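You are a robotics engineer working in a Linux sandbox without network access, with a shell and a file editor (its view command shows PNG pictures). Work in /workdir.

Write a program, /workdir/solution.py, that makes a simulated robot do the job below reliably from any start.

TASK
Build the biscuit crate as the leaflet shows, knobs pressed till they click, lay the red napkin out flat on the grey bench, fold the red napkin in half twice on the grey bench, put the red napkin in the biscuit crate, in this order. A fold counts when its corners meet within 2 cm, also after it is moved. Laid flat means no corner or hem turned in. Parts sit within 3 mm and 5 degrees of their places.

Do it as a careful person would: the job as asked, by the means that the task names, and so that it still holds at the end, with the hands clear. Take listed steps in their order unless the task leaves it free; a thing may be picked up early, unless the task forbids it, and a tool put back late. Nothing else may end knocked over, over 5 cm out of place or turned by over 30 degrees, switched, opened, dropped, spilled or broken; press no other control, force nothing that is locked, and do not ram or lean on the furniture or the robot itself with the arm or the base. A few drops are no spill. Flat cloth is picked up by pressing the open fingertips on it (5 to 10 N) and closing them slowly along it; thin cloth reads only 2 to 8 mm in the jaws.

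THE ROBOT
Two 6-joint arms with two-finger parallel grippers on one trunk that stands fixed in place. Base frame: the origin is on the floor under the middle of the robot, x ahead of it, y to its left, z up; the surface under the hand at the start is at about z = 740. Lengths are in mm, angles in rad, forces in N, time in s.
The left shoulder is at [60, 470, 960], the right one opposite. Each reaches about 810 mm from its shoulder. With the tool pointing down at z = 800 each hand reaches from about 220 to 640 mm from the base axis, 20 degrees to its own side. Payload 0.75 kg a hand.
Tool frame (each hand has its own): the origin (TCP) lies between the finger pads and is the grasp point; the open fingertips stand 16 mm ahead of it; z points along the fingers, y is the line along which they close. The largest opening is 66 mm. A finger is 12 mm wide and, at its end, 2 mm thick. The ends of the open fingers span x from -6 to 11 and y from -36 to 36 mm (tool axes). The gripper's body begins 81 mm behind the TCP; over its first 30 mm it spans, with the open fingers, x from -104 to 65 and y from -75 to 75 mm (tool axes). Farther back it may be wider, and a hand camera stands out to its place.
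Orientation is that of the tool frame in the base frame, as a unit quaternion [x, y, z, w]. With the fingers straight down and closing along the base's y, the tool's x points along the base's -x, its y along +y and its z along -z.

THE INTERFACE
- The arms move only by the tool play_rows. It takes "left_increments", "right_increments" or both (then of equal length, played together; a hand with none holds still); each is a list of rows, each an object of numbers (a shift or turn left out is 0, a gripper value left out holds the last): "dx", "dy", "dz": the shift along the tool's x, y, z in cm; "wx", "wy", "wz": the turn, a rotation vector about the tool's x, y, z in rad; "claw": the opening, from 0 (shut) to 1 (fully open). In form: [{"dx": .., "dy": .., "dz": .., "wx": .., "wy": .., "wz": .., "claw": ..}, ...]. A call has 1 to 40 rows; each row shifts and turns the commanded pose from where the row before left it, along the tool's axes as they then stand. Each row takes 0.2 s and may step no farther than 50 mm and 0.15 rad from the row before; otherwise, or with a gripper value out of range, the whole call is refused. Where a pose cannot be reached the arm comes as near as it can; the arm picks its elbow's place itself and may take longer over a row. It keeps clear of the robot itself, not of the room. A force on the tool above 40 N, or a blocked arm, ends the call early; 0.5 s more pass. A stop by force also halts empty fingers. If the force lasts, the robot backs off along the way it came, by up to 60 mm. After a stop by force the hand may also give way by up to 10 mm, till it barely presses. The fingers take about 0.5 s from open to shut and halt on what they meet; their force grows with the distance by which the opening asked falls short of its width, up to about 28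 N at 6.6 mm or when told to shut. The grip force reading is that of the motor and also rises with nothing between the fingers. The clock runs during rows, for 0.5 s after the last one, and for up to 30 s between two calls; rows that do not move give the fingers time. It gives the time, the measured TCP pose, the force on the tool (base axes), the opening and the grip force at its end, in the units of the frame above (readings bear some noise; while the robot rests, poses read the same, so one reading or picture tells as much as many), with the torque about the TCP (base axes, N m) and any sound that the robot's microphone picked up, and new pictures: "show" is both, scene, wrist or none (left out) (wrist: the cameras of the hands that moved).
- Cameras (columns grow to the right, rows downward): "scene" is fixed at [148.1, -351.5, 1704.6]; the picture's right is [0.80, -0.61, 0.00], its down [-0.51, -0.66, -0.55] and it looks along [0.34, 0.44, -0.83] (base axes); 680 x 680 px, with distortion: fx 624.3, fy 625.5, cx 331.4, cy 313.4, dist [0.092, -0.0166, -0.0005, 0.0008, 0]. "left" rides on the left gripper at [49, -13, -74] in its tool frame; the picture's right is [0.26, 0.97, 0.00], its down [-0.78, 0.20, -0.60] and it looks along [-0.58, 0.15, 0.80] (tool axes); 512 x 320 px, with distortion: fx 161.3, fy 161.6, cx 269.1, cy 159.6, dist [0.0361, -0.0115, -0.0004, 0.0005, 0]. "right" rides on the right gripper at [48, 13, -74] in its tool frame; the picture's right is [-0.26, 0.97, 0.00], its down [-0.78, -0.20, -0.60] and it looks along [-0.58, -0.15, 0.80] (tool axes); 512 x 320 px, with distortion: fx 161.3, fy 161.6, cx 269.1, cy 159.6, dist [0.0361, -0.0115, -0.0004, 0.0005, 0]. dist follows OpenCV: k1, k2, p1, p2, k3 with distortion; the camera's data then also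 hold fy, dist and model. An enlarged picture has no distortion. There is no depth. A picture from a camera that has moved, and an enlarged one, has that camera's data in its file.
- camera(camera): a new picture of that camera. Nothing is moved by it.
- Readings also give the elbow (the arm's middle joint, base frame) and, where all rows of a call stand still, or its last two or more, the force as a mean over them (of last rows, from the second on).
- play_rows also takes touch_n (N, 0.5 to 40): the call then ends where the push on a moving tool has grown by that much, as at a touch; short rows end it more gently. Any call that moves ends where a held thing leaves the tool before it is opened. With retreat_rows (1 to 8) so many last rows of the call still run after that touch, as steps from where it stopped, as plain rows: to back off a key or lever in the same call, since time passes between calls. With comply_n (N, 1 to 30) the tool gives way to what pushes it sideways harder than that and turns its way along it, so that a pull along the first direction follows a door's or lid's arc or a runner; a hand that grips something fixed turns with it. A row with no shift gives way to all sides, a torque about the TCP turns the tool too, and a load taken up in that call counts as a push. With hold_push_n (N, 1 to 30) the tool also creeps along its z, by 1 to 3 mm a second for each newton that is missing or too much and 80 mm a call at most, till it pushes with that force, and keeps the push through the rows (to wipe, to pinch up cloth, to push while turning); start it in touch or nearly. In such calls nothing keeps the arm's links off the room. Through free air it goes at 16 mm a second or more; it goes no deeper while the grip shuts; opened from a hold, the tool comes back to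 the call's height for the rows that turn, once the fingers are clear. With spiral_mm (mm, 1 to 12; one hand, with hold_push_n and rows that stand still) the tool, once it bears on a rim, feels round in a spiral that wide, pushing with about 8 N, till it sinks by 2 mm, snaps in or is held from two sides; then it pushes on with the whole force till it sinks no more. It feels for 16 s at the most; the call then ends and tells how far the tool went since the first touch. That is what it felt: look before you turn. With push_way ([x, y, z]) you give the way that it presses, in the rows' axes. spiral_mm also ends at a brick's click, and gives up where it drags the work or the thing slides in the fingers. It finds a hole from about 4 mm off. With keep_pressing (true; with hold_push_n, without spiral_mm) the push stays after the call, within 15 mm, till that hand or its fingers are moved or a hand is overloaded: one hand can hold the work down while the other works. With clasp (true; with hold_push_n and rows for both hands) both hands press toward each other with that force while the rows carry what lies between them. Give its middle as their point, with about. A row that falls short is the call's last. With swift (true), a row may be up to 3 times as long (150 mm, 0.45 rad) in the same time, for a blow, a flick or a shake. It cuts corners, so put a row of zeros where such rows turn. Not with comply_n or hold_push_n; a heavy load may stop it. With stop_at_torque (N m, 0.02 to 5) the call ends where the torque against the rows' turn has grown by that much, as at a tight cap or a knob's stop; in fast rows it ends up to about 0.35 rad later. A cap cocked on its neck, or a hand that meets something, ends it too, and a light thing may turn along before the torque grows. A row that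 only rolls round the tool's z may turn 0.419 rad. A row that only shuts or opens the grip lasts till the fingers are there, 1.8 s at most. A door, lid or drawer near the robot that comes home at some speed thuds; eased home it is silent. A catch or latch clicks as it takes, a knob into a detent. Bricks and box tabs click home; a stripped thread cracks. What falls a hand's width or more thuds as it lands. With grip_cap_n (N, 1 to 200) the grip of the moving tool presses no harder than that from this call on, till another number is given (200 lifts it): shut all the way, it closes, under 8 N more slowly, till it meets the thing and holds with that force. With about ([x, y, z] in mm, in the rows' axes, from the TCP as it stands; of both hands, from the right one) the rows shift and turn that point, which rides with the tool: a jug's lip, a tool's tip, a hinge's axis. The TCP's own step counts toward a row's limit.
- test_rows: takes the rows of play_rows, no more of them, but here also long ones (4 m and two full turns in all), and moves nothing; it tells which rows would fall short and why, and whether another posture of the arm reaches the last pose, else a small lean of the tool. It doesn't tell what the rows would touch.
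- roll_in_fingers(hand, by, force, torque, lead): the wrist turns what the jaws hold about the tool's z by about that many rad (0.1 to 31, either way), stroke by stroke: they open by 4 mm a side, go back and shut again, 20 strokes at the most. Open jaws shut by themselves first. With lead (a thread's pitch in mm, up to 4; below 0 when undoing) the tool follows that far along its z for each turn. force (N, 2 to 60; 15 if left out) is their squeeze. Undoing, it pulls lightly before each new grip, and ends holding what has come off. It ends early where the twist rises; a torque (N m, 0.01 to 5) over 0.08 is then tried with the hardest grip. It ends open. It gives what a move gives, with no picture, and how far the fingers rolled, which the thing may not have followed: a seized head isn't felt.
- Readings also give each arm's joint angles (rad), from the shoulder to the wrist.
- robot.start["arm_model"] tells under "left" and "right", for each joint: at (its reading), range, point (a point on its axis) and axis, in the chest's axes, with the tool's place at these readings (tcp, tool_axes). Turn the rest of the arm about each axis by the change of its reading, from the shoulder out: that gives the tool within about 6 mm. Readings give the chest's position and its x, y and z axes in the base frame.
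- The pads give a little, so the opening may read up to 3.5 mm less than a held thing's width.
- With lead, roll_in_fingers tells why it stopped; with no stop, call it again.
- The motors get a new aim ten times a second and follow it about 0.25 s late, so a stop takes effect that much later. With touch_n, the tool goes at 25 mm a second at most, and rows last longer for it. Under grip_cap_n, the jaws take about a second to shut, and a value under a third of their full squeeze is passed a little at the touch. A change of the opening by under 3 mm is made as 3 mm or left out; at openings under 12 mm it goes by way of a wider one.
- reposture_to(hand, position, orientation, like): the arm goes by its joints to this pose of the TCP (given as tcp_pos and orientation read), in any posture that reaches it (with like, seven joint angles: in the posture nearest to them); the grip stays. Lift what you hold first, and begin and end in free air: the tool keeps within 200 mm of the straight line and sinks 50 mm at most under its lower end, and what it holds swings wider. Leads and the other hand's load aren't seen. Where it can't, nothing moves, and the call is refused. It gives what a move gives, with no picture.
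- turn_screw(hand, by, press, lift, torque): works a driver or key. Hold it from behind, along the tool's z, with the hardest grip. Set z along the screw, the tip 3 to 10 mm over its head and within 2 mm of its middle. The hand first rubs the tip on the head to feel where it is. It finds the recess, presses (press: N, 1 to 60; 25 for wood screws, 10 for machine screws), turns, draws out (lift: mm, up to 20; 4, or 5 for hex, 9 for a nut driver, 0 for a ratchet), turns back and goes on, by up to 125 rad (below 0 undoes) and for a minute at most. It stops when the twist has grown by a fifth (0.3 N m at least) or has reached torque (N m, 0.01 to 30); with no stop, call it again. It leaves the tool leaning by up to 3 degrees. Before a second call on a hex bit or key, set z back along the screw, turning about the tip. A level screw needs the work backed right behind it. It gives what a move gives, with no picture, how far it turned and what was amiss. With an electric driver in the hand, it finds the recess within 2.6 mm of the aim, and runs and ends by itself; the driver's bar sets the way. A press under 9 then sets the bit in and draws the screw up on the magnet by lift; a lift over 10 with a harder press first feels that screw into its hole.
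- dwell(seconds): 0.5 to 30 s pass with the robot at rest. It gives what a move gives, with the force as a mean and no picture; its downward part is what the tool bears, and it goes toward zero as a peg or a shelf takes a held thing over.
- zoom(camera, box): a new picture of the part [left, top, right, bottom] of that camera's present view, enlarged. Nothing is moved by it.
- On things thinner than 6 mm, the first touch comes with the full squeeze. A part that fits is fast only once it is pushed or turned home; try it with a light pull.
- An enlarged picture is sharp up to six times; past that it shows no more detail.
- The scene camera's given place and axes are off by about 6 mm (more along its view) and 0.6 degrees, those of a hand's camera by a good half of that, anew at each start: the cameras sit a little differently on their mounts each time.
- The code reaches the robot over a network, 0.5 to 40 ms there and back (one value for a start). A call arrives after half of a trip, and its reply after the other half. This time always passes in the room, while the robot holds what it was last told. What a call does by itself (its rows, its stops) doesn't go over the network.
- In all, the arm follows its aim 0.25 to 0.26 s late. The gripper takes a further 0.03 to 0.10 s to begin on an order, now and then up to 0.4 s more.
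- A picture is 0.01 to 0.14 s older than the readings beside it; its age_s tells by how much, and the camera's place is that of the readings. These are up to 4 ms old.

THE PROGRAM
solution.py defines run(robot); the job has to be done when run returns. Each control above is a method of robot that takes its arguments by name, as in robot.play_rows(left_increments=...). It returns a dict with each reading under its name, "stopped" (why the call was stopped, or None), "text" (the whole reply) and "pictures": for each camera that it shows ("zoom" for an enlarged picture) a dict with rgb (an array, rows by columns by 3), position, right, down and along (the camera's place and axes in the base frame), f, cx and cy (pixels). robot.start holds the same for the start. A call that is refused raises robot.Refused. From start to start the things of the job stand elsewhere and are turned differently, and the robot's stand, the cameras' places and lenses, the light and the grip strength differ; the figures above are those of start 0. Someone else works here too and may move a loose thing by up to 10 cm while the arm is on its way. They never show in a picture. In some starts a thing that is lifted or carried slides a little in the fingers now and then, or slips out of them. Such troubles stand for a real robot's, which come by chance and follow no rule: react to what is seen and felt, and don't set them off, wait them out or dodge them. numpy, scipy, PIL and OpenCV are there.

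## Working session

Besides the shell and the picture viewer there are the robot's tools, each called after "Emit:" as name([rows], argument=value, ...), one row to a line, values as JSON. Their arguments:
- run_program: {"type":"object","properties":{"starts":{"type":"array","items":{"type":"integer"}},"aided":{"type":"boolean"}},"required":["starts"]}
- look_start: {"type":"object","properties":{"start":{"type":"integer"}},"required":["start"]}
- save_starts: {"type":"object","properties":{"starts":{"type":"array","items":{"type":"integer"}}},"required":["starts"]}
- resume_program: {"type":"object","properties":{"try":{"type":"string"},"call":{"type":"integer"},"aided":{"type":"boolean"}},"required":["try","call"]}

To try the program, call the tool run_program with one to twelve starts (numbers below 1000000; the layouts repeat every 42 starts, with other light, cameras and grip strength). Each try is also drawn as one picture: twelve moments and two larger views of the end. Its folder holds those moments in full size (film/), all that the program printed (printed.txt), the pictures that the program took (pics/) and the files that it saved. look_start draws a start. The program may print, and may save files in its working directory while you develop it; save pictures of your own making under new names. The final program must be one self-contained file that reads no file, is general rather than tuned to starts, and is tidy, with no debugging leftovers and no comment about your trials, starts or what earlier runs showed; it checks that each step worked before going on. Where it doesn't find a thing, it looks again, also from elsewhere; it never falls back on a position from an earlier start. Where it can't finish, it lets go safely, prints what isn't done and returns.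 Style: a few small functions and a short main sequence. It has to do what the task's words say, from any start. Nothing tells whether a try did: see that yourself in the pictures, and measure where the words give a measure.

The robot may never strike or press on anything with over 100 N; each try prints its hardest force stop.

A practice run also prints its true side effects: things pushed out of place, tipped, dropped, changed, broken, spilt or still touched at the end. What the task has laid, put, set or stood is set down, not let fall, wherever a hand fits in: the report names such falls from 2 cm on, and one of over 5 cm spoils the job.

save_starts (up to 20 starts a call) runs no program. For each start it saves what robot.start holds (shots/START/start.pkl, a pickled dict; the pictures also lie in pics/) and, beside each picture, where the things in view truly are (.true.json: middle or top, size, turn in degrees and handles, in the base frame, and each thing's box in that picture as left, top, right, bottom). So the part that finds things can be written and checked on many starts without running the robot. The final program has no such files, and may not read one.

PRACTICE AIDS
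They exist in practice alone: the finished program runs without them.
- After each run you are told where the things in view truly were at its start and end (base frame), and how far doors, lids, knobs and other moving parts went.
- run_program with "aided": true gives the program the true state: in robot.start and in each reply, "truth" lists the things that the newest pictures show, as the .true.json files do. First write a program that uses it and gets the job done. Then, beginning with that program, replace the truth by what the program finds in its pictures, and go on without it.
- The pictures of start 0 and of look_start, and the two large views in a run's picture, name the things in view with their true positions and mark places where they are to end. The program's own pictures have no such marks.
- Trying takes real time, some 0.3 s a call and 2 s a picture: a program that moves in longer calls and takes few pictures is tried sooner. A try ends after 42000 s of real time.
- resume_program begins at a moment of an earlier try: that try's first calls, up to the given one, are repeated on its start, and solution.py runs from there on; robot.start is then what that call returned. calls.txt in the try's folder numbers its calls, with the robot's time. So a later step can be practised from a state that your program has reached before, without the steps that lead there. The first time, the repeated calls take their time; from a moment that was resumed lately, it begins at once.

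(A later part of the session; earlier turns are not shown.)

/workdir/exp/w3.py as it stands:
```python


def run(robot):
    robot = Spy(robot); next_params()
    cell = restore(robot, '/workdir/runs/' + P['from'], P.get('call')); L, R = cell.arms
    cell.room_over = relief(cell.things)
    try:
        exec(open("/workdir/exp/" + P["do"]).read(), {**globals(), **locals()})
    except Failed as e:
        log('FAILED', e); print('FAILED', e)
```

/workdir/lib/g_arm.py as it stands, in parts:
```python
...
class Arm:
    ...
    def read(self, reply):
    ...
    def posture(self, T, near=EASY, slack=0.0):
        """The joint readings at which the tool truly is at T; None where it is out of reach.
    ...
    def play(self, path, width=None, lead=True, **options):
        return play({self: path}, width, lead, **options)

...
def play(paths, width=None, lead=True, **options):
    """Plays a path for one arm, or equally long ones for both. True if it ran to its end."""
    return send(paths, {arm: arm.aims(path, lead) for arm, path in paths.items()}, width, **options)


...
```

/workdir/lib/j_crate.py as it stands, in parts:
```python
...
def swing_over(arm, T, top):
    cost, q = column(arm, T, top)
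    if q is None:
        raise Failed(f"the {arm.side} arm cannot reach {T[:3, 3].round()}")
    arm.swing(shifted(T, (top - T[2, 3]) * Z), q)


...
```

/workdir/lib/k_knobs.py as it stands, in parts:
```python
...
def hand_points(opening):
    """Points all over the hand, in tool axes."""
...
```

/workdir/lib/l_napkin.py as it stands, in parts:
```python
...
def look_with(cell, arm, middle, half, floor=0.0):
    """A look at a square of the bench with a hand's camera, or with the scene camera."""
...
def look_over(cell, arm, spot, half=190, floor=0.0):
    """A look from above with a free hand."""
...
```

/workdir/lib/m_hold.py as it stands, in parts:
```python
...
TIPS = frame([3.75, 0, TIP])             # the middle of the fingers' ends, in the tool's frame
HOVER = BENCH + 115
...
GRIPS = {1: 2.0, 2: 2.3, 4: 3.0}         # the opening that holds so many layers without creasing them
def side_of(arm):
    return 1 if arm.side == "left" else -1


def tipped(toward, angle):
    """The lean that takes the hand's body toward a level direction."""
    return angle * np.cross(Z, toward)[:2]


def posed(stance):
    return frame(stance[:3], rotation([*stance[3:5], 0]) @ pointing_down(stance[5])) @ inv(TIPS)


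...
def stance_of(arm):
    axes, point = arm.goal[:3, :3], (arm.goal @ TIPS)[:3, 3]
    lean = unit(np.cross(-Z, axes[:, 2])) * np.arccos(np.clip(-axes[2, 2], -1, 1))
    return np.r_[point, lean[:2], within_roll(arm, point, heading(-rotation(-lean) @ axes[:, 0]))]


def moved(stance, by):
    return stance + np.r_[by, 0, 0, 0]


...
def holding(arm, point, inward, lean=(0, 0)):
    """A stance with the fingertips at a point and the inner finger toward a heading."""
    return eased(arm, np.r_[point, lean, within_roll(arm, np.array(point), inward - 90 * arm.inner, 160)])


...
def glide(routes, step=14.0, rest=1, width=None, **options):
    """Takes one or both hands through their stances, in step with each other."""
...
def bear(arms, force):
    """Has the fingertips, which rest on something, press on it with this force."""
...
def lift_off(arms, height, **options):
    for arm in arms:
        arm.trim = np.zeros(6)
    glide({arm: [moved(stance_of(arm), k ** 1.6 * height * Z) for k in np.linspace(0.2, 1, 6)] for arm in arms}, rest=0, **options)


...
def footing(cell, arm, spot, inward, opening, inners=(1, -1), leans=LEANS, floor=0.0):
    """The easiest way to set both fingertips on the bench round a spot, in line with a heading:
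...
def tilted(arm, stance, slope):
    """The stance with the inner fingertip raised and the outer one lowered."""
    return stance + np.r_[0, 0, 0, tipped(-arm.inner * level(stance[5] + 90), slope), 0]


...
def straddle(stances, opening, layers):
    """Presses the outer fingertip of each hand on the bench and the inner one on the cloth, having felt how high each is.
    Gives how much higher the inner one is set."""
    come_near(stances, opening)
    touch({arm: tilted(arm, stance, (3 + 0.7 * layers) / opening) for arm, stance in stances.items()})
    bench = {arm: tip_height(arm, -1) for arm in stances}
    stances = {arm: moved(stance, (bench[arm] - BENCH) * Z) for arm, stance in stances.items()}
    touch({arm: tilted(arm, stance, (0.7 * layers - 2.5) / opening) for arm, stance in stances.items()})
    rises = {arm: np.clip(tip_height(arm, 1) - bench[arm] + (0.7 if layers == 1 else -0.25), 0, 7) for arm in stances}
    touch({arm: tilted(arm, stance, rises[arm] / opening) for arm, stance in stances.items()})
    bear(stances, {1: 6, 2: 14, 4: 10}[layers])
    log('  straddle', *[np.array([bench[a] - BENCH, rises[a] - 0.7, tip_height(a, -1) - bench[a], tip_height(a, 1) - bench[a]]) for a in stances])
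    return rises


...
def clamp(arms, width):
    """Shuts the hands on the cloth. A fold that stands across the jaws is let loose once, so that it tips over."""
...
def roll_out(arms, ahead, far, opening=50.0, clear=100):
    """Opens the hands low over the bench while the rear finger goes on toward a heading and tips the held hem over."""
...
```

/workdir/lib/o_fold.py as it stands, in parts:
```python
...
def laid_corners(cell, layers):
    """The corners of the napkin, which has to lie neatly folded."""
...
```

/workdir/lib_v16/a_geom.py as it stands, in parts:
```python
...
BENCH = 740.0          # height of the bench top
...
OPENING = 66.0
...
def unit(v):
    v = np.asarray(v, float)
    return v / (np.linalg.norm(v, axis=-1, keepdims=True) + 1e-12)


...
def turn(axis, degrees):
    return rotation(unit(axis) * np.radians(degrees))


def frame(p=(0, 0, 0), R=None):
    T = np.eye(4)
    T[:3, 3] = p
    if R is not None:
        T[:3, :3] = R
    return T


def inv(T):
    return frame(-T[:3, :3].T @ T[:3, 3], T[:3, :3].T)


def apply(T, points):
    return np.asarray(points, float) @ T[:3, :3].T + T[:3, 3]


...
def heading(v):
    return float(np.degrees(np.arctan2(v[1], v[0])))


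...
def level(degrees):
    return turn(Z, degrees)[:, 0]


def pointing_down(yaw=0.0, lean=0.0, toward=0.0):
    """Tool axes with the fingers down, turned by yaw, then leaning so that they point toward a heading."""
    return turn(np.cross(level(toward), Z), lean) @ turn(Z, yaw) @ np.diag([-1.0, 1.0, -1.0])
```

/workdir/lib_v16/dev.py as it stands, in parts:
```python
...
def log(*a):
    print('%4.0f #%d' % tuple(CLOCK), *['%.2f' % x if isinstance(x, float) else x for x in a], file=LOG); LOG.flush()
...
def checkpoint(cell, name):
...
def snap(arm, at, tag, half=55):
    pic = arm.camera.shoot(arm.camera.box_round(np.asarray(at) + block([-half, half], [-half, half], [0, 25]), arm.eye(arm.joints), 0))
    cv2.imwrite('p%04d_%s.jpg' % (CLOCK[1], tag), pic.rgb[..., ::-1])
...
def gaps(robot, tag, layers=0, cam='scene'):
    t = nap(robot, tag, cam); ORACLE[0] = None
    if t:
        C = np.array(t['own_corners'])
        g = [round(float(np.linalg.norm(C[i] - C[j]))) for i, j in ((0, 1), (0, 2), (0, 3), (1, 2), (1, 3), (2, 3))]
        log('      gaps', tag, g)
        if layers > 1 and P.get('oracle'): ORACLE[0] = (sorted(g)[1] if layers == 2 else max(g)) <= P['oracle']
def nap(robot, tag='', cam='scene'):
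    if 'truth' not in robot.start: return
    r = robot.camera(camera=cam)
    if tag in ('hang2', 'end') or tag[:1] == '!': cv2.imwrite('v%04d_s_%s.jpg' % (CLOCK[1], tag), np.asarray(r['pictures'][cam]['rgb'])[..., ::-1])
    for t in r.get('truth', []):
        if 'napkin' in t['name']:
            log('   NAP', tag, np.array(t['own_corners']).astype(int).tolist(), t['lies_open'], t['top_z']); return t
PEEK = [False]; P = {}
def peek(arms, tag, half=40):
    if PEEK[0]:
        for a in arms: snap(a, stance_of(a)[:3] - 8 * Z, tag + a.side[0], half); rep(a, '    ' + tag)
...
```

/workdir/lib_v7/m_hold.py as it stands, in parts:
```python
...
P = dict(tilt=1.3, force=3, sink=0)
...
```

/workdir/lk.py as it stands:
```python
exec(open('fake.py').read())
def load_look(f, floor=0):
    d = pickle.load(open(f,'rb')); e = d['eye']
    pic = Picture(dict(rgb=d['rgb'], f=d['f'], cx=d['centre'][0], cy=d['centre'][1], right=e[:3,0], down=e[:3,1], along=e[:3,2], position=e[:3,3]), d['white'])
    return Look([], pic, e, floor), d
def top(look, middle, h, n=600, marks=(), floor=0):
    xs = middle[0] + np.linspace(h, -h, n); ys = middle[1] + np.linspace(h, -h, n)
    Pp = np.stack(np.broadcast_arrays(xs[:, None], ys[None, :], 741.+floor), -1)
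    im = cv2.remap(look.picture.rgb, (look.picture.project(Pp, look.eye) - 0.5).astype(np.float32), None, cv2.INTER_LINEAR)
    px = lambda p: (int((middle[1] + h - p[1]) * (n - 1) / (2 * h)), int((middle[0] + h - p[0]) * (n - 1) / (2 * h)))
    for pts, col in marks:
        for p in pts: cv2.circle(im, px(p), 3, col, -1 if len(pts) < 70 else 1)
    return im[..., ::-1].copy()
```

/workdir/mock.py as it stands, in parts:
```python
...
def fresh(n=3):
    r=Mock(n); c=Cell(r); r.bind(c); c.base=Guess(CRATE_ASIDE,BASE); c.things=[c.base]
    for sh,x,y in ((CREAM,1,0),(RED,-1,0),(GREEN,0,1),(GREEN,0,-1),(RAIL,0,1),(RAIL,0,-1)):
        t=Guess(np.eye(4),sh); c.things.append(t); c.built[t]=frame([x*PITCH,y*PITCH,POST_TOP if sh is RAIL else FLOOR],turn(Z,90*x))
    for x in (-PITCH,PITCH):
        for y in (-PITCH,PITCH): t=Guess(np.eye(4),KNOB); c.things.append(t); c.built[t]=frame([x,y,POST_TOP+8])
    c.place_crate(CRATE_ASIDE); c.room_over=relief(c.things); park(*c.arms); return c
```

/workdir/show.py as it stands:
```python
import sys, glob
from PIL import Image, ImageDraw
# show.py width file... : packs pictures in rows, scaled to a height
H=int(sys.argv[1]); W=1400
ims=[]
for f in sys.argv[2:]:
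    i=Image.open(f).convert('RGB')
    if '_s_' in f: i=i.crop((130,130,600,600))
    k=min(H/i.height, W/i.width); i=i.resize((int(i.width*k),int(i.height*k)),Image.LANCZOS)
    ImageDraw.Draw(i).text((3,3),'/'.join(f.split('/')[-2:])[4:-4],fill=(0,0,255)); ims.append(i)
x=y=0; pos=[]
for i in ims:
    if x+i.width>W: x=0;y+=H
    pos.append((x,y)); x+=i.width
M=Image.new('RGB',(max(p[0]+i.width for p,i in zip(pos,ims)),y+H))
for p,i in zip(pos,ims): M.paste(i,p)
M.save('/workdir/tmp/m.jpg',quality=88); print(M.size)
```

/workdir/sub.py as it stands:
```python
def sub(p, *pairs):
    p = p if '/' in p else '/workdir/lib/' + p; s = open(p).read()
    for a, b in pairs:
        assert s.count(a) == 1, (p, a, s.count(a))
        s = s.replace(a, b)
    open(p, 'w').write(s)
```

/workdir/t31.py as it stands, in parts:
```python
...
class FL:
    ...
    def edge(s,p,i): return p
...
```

View /workdir/runs/135_start13/film.png

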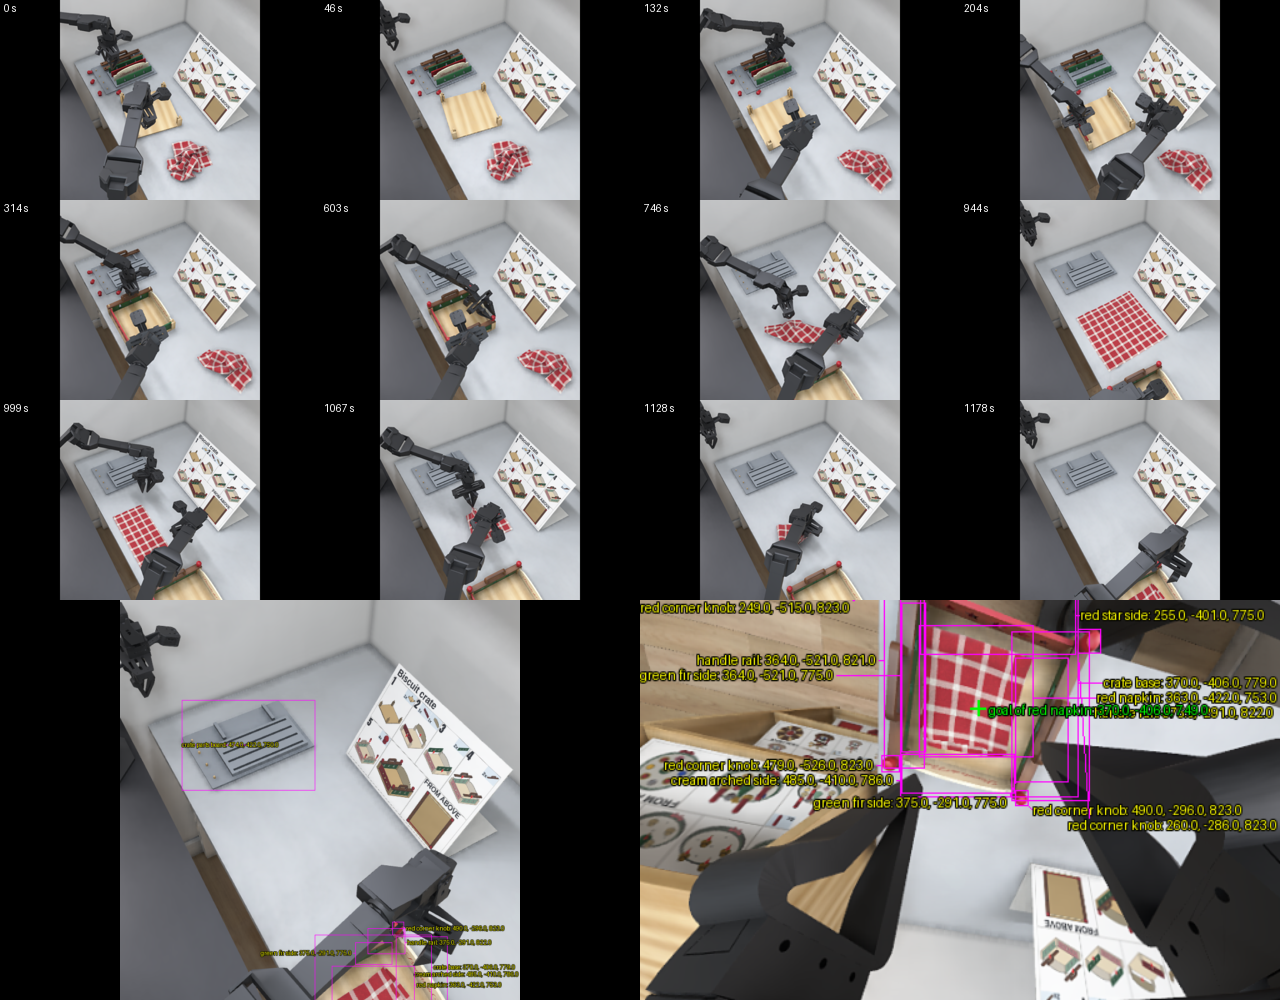

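```bash
cd /workdir && cat mock.py | head -70; cat > t36.py <<'E'
exec(open('mock.py').read())
c=fresh(); arm=c.right
EDGE=245
def pose(tip,phi,lam,rho,flip):
    # fingers point toward heading phi, leaning by lam from the vertical; closing in that vertical plane; rho: sideways lean
    R=pointing_down(phi-90+180*flip,lam,phi)
    R=R@turn(Y,rho)
    return frame(tip,R)@inv(TIPS)
for lam in (25,35,45,55):
  for phi in (60,75,90,105,120):
    out=[]
    for flip in (0,1):
      for rho in (-30,-15,0,15,30):
        ok=[]
        for x in range(200,245,2):
            T=pose([x,-80,738],phi,lam,rho,flip)
            p=apply(T,hand_points(30)); hit=np.any((p[:,0]>EDGE-1)&(p[:,2]<BENCH))
            if not hit and arm.posture(T,slack=2) is not None: ok.append(x)
        if ok: out.append((flip,rho,ok[0],ok[-1]))
    print(lam,phi,out)
E
python3 t36.py
```

```text
exec(open('lk.py').read())
P={}; ORACLE=[None]; CLOCK=[0,0]
for _n in ('draw','draw_look','rep','nap','gaps','peek','snap','checkpoint'): globals()[_n]=lambda *a,**k:None
deg=lambda g: np.r_[g[:3], np.degrees(g[3:])]
class Mock:
    class Refused(Exception): pass
    def __init__(s, n=3):
        s.start=pickle.load(open(f'shots/{n}/start.pkl','rb')); s.t=0.0; s.w={'left':66.,'right':66.}
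    def bind(s, cell): s.cell=cell; s.T={a.side:a.aim.copy() for a in cell.arms}
    def reply(s):
        r=dict(stopped=None,text='',clock=s.t)
        for a in s.cell.arms:
            T=s.T[a.side]; q=angles(shifted(T,-a.shoulder),a.q)+lags(a.q).mean(0); T=a.told(q)
            r.update({a.side+'_tcp_pos':T[:3,3],a.side+'_orientation':Rotation.from_matrix(T[:3,:3]).as_quat(),a.side+'_joint angles':np.insert(q*a.signs,2,0),a.side+'_width':s.w[a.side],a.side+'_grasp_force':1.5,a.side+'_wrist_force':[0,0,0]})
        return r
    def play_rows(s,**k):
        for side in s.T:
            for row in k.get(side+'_increments',[]):
                s.T[side]=s.T[side]@frame(10*np.array([row['dx'],row['dy'],row['dz']]),rotation([row['wx'],row['wy'],row['wz']]))
                assert 0<=row.get('claw',0)<=1
                s.w[side]=row.get('claw',s.w[side]/66)*66 or 5
        if between_hands(*s.T.values())<3: print("HANDS CLOSE", between_hands(*s.T.values()))
        s.t+=0.5+0.2*max(len(v) for a,v in k.items() if 'incr' in a); return s.reply()
    def reposture_to(s,hand,position,orientation,like): s.T[hand]=frame(position,Rotation.from_quat(orientation).as_matrix()); s.t+=2; return s.reply()
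    def dwell(s,seconds): s.t+=seconds; return s.reply()
def fresh(n=3):
    r=Mock(n); c=Cell(r); r.bind(c); c.base=Guess(CRATE_ASIDE,BASE); c.things=[c.base]
    for sh,x,y in ((CREAM,1,0),(RED,-1,0),(GREEN,0,1),(GREEN,0,-1),(RAIL,0,1),(RAIL,0,-1)):
        t=Guess(np.eye(4),sh); c.things.append(t); c.built[t]=frame([x*PITCH,y*PITCH,POST_TOP if sh is RAIL else FLOOR],turn(Z,90*x))
    for x in (-PITCH,PITCH):
        for y in (-PITCH,PITCH): t=Guess(np.eye(4),KNOB); c.things.append(t); c.built[t]=frame([x,y,POST_TOP+8])
    c.place_crate(CRATE_ASIDE); c.room_over=relief(c.things); park(*c.arms); return c
25 60 [(0, 15, 238, 240), (0, 30, 218, 234)]
25 75 [(0, 15, 228, 234), (0, 30, 200, 224)]
25 90 [(0, 15, 216, 226), (0, 30, 200, 216)]
25 105 [(0, 15, 204, 220), (0, 30, 200, 208)]
25 120 [(0, 0, 222, 222), (0, 15, 202, 214), (0, 30, 200, 202)]
35 60 [(0, 30, 222, 226), (1, -30, 232, 232)]
35 75 [(0, 30, 206, 208), (1, -30, 212, 218)]
35 90 [(0, 15, 218, 220), (1, -30, 200, 204)]
35 105 [(0, 15, 202, 212)]
35 120 [(0, 0, 214, 214), (0, 15, 200, 204), (1, -15, 204, 206)]
45 60 []
45 75 []
45 90 []
45 105 []
45 120 []
55 60 []
55 75 []
55 90 []
55 105 []
55 120 []
```

```bash
cd /workdir && cp -r lib lib_v17 && cat > exp/d_g.py <<'E'
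PEEK[0] = P.get('peek', False)
corners = laid_corners(cell, 2)
inward = heading(corners[1:3].mean(0) - corners.mean(0)); u = unit(corners[3] - corners[0])
ends = {L: corners[[3, 2]] - P.get('sideL', 26) * u, R: corners[:2] + P.get('sideR', 26) * u}
depth = P.get('depth', 30); opening = depth + P.get('spare', 16)
def plan(arm, point):
    _, stance, arm.inner = footing(cell, arm, point + (depth + 1 - opening / 2) * level(inward), inward, opening, [-side_of(arm)], -side_of(arm) * np.array(P.get('leans', {}).get(arm.side, [0.3, 0.4, 0.5])))
    log('plan', stance); return stance
stances = {arm: plan(arm, ends[arm][0]) for arm in ends}
for arm, stance in stances.items(): swing_over(arm, posed(stance), HOVER)
glide({arm: [moved(stance, 55 * Z)] for arm, stance in stances.items()}, 20, 2, OPENING)
stances = {arm: plan(arm, look_with(cell, arm, ends[arm][0], 60).edge(ends[arm][0], inward)) for arm in ends}
P['pin2'] = P.get('pin', 14)
rises = straddle(stances, opening, 2)
starts = {arm: (tilted(arm, stance_of(arm), -rise / opening), arm.trim) for arm, rise in rises.items()}
def drift(w): return (opening - w) * P.get('drift', 0.5) + min(opening - w, 12) / 12 * P.get('lead', 0)
pose = lambda arm, w: posed(moved(tilted(arm, starts[arm][0], rises[arm] / max(w, 10)), drift(w) * arm.inner * level(starts[arm][0][5] + 90)))
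def tell(tag):
    tips = [apply(R.pose @ TIPS, k * R.inner * (R.width / 2 + 1) * Y) for k in (-1, 1)]
    log('TRACE', tag, R.width, 'outer', tips[0], 'inner', tips[1], R.force.round()); nap(robot, tag)
tell('open')
for stop in P.get('stops', [7]):
    for _ in range(4):
        now = max(a.width for a in ends)
        widths = np.r_[np.arange(now - 4, stop + 2, -4), stop]
        for arm in rises: arm.trim = starts[arm][1]
        if play({arm: [pose(arm, w) for w in widths] for arm in rises}, widths, False, grip_cap_n=200) or 'force' in R.stopped: break
    tell('w%d' % stop); peek([R], 'w', 28)
clamp(ends, GRIPS[2]); tell('shut')
lift_off(ends, 24, grip_cap_n=8)
gaps(robot, 'scooped'); peek(ends, 'up')
route = lambda *stops: {arm: [holding(arm, far + along * level(inward) + up * Z, inward, tipped(side_of(arm) * Y, 0.3)) for along, up in stops] for arm, (_, far) in ends.items()}
glide(route((-290, 50), (-235, 95), (-165, 115)), 10)
gaps(robot, 'apex')
glide(route(*P.get('way', [(-100, 80), (-50, 35), (-30, 20)])), 10, 2)
gaps(robot, 'down'); peek(ends, 'down')
roll_out(cell.arms, inward, *P.get('roll', (24, 32)))
gaps(robot, 'out')
checkpoint(cell, 'twice')
if P.get('look'):
    look = look_over(cell, R, corners[1] - 80 * X, 120); snap(R, corners[1] - 80 * X, 'side', 110)
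E
python3 - <<'E'
from sub import sub
sub('lib/m_hold.py',("bear(stances, {1: 6, 2: 14, 4: 10}[layers])","bear(stances, {1: 6, 2: P.get('pin2', 14), 4: P.get('pin4', 10)}[layers])"))
E
cat mk.sh
echo '[{"from":"135_start13/once758.pkl","call":777,"do":"d_g.py","oracle":70,"stops":[34,26,18,12,7],"peek":1,"look":1}]' > tmp/params.json; ./mk.sh exp/w3.py
```

```text
#!/bin/bash
# usage: mk.sh exp-file
cd /workdir; cat lib/[a-z]_*.py lib/dev.py "$@" > solution.py; python3 -c "import ast;ast.parse(open('solution.py').read())"
```

Emit:
resume_program(try="135_start13", call=777, aided=true)

```text
start 13: the program ran to its end; ended at 1087 s after 54 calls; force stops 0; side effects: none; picture: runs/136_start13/film.png
truly, at the start (base frame, mm): crate base middle [464.0, 87.0, 779.0], turned -101.0 degrees; green fir side middle [499.0, 437.0, 773.0], turned 0.0 degrees; red star side middle [499.0, 402.0, 773.0], turned 0.0 degrees; cream arched side middle [499.0, 367.0, 784.0], turned 0.0 degrees; green fir side middle [500.0, 332.0, 773.0], turned 0.0 degrees; handle rail middle [499.0, 518.0, 781.0], turned 0.0 degrees; handle rail middle [499.0, 475.0, 781.0], turned 0.0 degrees; red corner knob middle [296.0, 506.0, 751.0], turned -63.0 degrees; red corner knob middle [282.0, 429.0, 751.0], turned -5.0 degrees; red corner knob middle [377.0, 285.0, 751.0], turned -68.0 degrees; red corner knob middle [286.0, 331.0, 751.0], turned 159.0 degrees; red napkin middle [483.0, -229.0, 757.0], its own corners [[441.0, -255.0, 740.0], [388.0, -229.0, 757.0], [434.0, -199.0, 771.0], [572.0, -304.0, 741.0]], 25% lying open; grey bench top [645.0, 30.0, 740.0], turned 90.0 degrees; biscuit crate top [464.0, 87.0, 749.0], turned -101.0 degrees; crate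 parts board middle [474.0, 422.0, 750.0], turned -90.0 degrees
truly, at the end (base frame, mm): crate base middle [370.0, -406.0, 779.0], turned -93.0 degrees; red star side middle [255.0, -401.0, 775.0], turned -93.0 degrees; cream arched side middle [485.0, -410.0, 786.0], turned 87.0 degrees; green fir side middle [375.0, -291.0, 775.0], turned -3.0 degrees; handle rail middle [375.0, -291.0, 822.0], turned -3.0 degrees; red corner knob middle [490.0, -296.0, 823.0], turned 63.0 degrees; red corner knob middle [260.0, -286.0, 823.0], turned 121.0 degrees; red napkin middle [536.0, -16.0, 744.0], its own corners [[489.0, 1.0, 749.0], [590.0, -113.0, 741.0], [589.0, -114.0, 742.0], [616.0, -107.0, 742.0]], 26% lying open; grey bench top [645.0, 30.0, 740.0], turned 90.0 degrees; biscuit crate leaflet middle [795.0, 30.0, 873.0], turned -90.0 degrees; crate parts board middle [474.0, 422.0, 750.0], turned -90.0 degrees
```

```bash
cd /workdir; d=$(ls -dt runs/*/ | head -1); cat $d/log.txt | grep -vE "TRUTH|gaps" | cut -c1-170; python3 show.py 330 $d/p*.jpg $d/v*.jpg
```

```text
   0 #0 PARAMS {'from': '135_start13/once758.pkl', 'call': 777, 'do': 'd_g.py', 'oracle': 70, 'stops': [34, 26, 18, 12, 7], 'peek': 1, 'look': 1}
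1037 #782    NAP laid2 [[273, -83, 741], [609, -111, 741], [611, -111, 744], [277, -82, 745]] 0.51 748.00
1037 #782 NEAT 2 [ 3.7  5.7 11.8 13.8] squares 33 regular 33 [4.  4.7 4.8 4.8 6.2 6.4]
1037 #782 plan [296.6  64.6 743.5  -0.3   0.   85.4]
1037 #782 plan [287.3 -50.2 743.5   0.3  -0.  -94.6]
1044 #786 plan [297.   64.5 743.5  -0.3   0.   85.4]
1044 #787 plan [288.8 -50.3 743.5   0.3  -0.  -94.6]
1058 #794   straddle [0.6 0.8 0.2 1.7] [1.7 1.3 0.1 2.1]
1058 #794 TRACE open 45.90 outer [263.6 -47.5 741.8] inner [311.3 -52.1 743.8] [ 4.  8. 21.]
1058 #795    NAP open [[274, -82, 741], [609, -111, 741], [611, -111, 744], [278, -81, 747]] 0.51 748.00
1059 #796 TRACE w34 35.00 outer [265.  -47.7 742. ] inner [301.9 -50.6 743.5] [-7. -1. 22.]
1059 #797    NAP w34 [[265, -80, 741], [603, -111, 741], [605, -111, 744], [268, -78, 749]] 0.52 749.00
1059 #798     w r p [282.2 -57.4 756.9] err [-11.    1.7  -0. ] [-0.1  0.8  0.7] F [-7.3 -1.  22.1] w 35.00
1061 #799    STOP play_rows stopped in row 2 (right hand): the held thing left the tool; the commanded pose is now the measured one
1062 #800 TRACE w26 25.70 outer [277.9 -49.7 742. ] inner [305.4 -52.2 743.8] [-1.  5. 20.]
1062 #801    NAP w26 [[276, -83, 741], [596, -113, 741], [597, -113, 744], [274, -81, 750]] 0.50 756.00
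1062 #802     w r p [290.  -59.1 757. ] err [-7.   0.2  0.1] [0.  0.6 0.1] F [-1.1  5.  19.8] w 25.70
1063 #803 TRACE w18 19.10 outer [278.3 -49.8 741.4] inner [299.2 -51.5 743.3] [-7.  2. 30.]
1063 #804    NAP w18 [[271, -82, 741], [595, -113, 741], [596, -113, 744], [270, -78, 750]] 0.50 752.00
1063 #805     w r p [286.8 -58.7 756.5] err [-13.6   0.9  -0.4] [-0.6  1.2  0.9] F [-7.4  1.8 30.5] w 19.10
1064 #806    STOP play_rows stopped in row 2 (left hand): the held thing left the tool; the commanded pose is now the measured one
1066 #807 TRACE w12 11.90 outer [291.7 -49.5 742.6] inner [305.3 -50.9 744.7] [-1.  8. 28.]
1066 #808    NAP w12 [[283, -82, 741], [591, -111, 741], [589, -112, 744], [284, -77, 749]] 0.47 763.00
1066 #809     w r p [295.5 -58.3 757.6] err [-7.1  1.5  0.9] [0.1 0.4 0.3] F [-0.8  8.5 27.6] w 11.90
1067 #810 TRACE w7 6.30 outer [297.  -50.7 742.6] inner [305.1 -51.5 744.1] [-4.  0. 25.]
1067 #811    NAP w7 [[286, -82, 741], [588, -110, 741], [587, -111, 744], [288, -77, 754]] 0.47 765.00
1067 #812     w r p [297.6 -59.1 757.3] err [-7.   0.8  0.6] [-0.1  0.5  0.7] F [-3.9  0.2 24.6] w 6.30
1068 #813   clamp [(2.6, 1.2), (2.3, 0.1)]
1068 #813 TRACE shut 2.30 outer [299.  -51.1 742.8] inner [303.2 -51.5 743.6] [-3.  2. 23.]
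1068 #814    NAP shut [[289, -82, 740], [588, -110, 741], [587, -111, 744], [289, -77, 756]] 0.47 764.00
1071 #816    NAP scooped [[272, -75, 741], [588, -110, 741], [587, -111, 744], [300, -71, 775]] 0.48 779.00
1071 #817     up l p [314.   75.8 775.1] err [-0.9  4.4 -4.5] [0.6 1.  0.1] F [ 2.8 -3.1 -6.6] w 2.30
1071 #818     up r p [303.6 -64.2 776.9] err [-1.  -4.3 -3.8] [-0.4  0.8 -0.3] F [ 4.4  9.2 -5.8] w 2.30
1076 #820    NAP apex [[355, 24, 741], [588, -110, 741], [587, -111, 744], [448, -83, 861]] 0.34 863.00
1081 #822    NAP down [[445, 1, 757], [589, -110, 741], [587, -111, 744], [580, -94, 762]] 0.26 772.00
1081 #823     down l p [587.5  56.8 762.6] err [-4.1  3.4 -8.6] [ 0.7  0.6 -0. ] F [-12.    8.2   4.6] w 2.30
1081 #824     down r p [584.2 -89.8 764.1] err [ 0.1 -2.8 -7.7] [-0.6  0.3  0.1] F [2.4 0.7 3.1] w 2.30
1084 #827    NAP out [[489, 1, 749], [590, -113, 741], [589, -114, 742], [616, -107, 742]] 0.27 772.00
1084 #827 CHECKPOINT twice
(1386, 1980)
```

View /workdir/tmp/m.jpg

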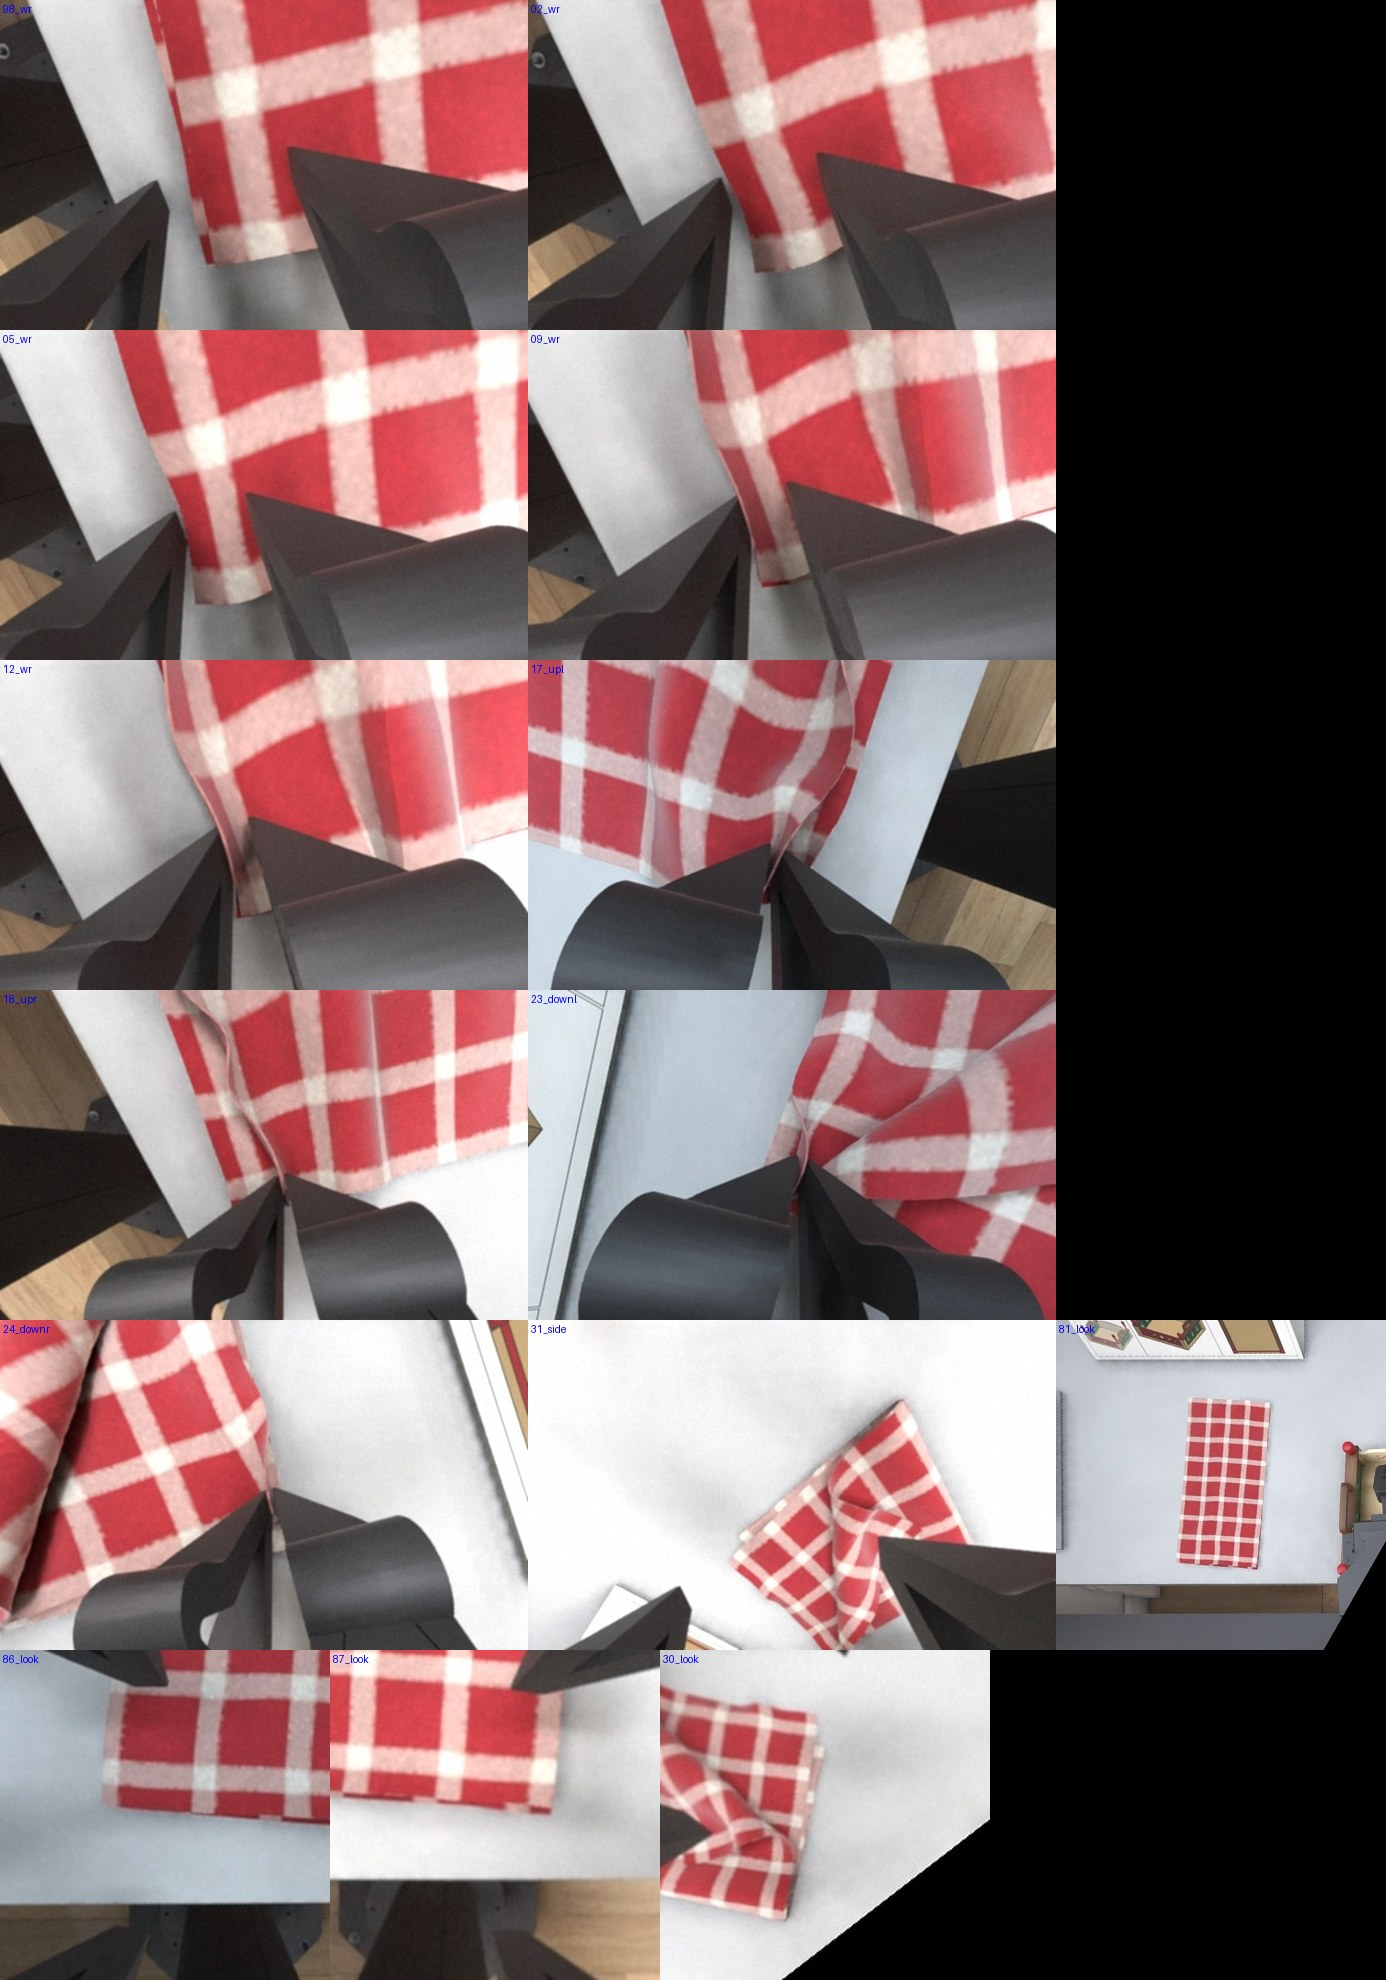

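```bash
cd /workdir && cut -c1-220 runs/110_start13/log.txt | grep -v TRUTH; python3 show.py 300 runs/110_start13/p*.jpg | tail -1; grep -E "NAP (gathered|pinched|hung|down|out)|PINCHED|clamp|JAM" runs/10[5789]_start13/log.txt | cut -c1-150
```

```text
   0 #0 PARAMS {'from': '101_start13/once725.pkl', 'call': 743, 'do': 'd_p2.py', 'oracle': 24}
 980 #748    NAP laid2 [[619, -71, 742], [290, -78, 754], [283, -84, 741], [617, -69, 741]] 0.50 757.00
 980 #748       gaps laid2 [329, 336, 3, 16, 327, 334]
 980 #748 NEAT 2 [ 5.5  7.4 11.2 15.2] squares 33 regular 32 [ 4.6  4.8  5.1  5.1  5.9 11.9]
 982 #750    NAP  [[619, -71, 742], [290, -78, 754], [283, -84, 741], [617, -69, 741]] 0.50 757.00
 990 #754 pressed r p [455.5 -55.3 757.9] err [ 0.5  1.3 -0.2] [ 0.5 -0.1  0.1] F [ 9.3  7.2 23.3] w 44.20
 992 #755 eye 200 25
1001 #763    NAP  [[586, -98, 741], [309, -93, 754], [297, -96, 741], [601, -81, 741]] 0.48 759.00
1001 #763 gathered [51.9 30. ]
1002 #766 w 12.50 10.90 4.20
1003 #769 w 3 3.60 3.90
1003 #769 clock: 1003.2 | left_tcp_pos: [451.6, 26.0, 817.8] | left_orientation: [0.784, 0.463, -0.276, 0.307] | left_wrist_force: [-5.2, 4.0, 2.6] | left_mean force: [-5.11, 3.95, 3.06] | left_torque: [0.03, 0.05, -0.12
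1005 #772 dwell 3.60 3.70
1006 #773 dwell 3.60 4.10
1008 #774 dwell 3.60 4.00
1008 #775    NAP  [[586, -100, 741], [320, -103, 754], [303, -106, 741], [597, -83, 741]] 0.47 758.00
1008 #775 gathered [63.  39.4]
1014 #776 w 0 3.60 3.70 None
1015 #779 dwell 3.60 3.80
1017 #780 dwell 3.60 3.90
1017 #781    NAP  [[586, -100, 741], [320, -103, 754], [303, -106, 741], [597, -83, 741]] 0.47 758.00
1017 #781 gathered [63.  39.4]
1018 #783    NAP  [[589, -101, 741], [314, -103, 754], [298, -106, 741], [599, -84, 741]] 0.47 771.00
1018 #783 lifted [54.  32.5] 2.00 29.80
1020 #787    NAP  [[574, -107, 741], [332, -105, 754], [298, -106, 741], [599, -84, 741]] 0.47 811.00
1020 #787 lifted [86.9 32.5] 2.00 29.60
(960, 1500)
runs/105_start13/log.txt: 999 #758   clamp [(2.6, 26.9), (2.3, 1.2)]
runs/105_start13/log.txt:1002 #761   PINCHED [2.6, 2.3] [2.6, 2.3] [25.0, 1.5]
runs/105_start13/log.txt:1002 #762    NAP pinched [[592, -71, 742], [307, -72, 754], [288, -73, 741], [603, -60, 741]] 0.45 786.00
runs/105_start13/log.txt:1014 #770    NAP hung [[580, -93, 773], [534, -72, 777], [502, -20, 741], [535, -11, 741]] 0.10 940.00
runs/105_start13/log.txt:1022 #773    NAP down [[497, -95, 741], [470, -66, 741], [500, -11, 741], [524, 10, 741]] 0.29 771.00
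runs/105_start13/log.txt:1026 #778    NAP out [[498, -94, 741], [470, -66, 741], [500, -11, 741], [524, 10, 741]] 0.30 770.00
runs/107_start13/log.txt:1003 #763    NAP gathered [[602, -68, 742], [304, -80, 754], [295, -86, 741], [601, -67, 741]] 0.46 761.00
runs/107_start13/log.txt:1009 #764   clamp [(4.0, 7.8), (7.6, 5.6)]
runs/107_start13/log.txt:1009 #764   JAM right 7.60
runs/107_start13/log.txt:1014 #768   PINCHED [4.0, 2.6] [4.0, 2.6] [6.6, 0.9]
runs/107_start13/log.txt:1014 #769    NAP pinched [[595, -66, 742], [310, -48, 754], [299, -53, 741], [596, -64, 741]] 0.40 828.00
runs/107_start13/log.txt:1020 #774    NAP hung [[570, -33, 782], [523, -18, 790], [534, 13, 769], [552, -1, 771]] 0.10 985.00
runs/107_start13/log.txt:1028 #776    NAP down [[491, -105, 741], [456, -42, 741], [506, 0, 741], [497, -28, 741]] 0.25 802.00
runs/107_start13/log.txt:1032 #781    NAP out [[492, -104, 741], [456, -42, 741], [506, 0, 740], [497, -28, 741]] 0.28 780.00
runs/108_start13/log.txt:1002 #763    NAP gathered [[601, -70, 742], [305, -80, 754], [295, -86, 741], [600, -68, 741]] 0.46 762.00
runs/108_start13/log.txt:1008 #764   clamp [(4.0, 9.4), (7.3, 4.0)]
runs/108_start13/log.txt:1008 #764   JAM right 7.30
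runs/108_start13/log.txt:1016 #767   PINCHED [4.0, 4.6] [2.6, 2.0] [16.3, 15.7]
runs/108_start13/log.txt:1016 #768    NAP pinched [[592, -75, 742], [311, -78, 754], [299, -83, 741], [595, -71, 741]] 0.45 790.00
runs/108_start13/log.txt:1022 #773    NAP hung [[570, -89, 777], [513, -75, 790], [535, -27, 741], [546, -12, 741]] 0.08 946.00
runs/108_start13/log.txt:1030 #775    NAP down [[497, -92, 741], [463, -70, 741], [523, -12, 741], [532, 13, 745]] 0.28 776.00
runs/108_start13/log.txt:1034 #780    NAP out [[498, -92, 741], [463, -70, 741], [522, -12, 741], [533, 13, 745]] 0.29 771.00
runs/109_start13/log.txt:1010 #769    NAP gathered [[594, -75, 742], [316, -80, 754], [300, -82, 741], [593, -72, 741]] 0.44 765.00
runs/109_start13/log.txt:1016 #770   clamp [(6.9, 7.1), (11.6, 25.5)]
runs/109_start13/log.txt:1016 #770   JAM right 11.60
runs/109_start13/log.txt:1022 #774   PINCHED [6.9, 11.9] [3.3, 11.9] [2.1, 14.5]
runs/109_start13/log.txt:1022 #775    NAP pinched [[597, -73, 742], [321, -82, 754], [300, -81, 741], [597, -71, 741]] 0.44 791.00
runs/109_start13/log.txt:1028 #780    NAP hung [[568, -87, 770], [532, -81, 788], [497, -1, 741], [541, -3, 741]] 0.10 942.00
runs/109_start13/log.txt:1035 #782    NAP down [[498, -93, 741], [456, -80, 741], [484, -3, 741], [545, 37, 743]] 0.29 774.00
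runs/109_start13/log.txt:1040 #787    NAP out [[501, -93, 741], [456, -80, 741], [484, -3, 741], [546, 37, 742]] 0.30 772.00
```

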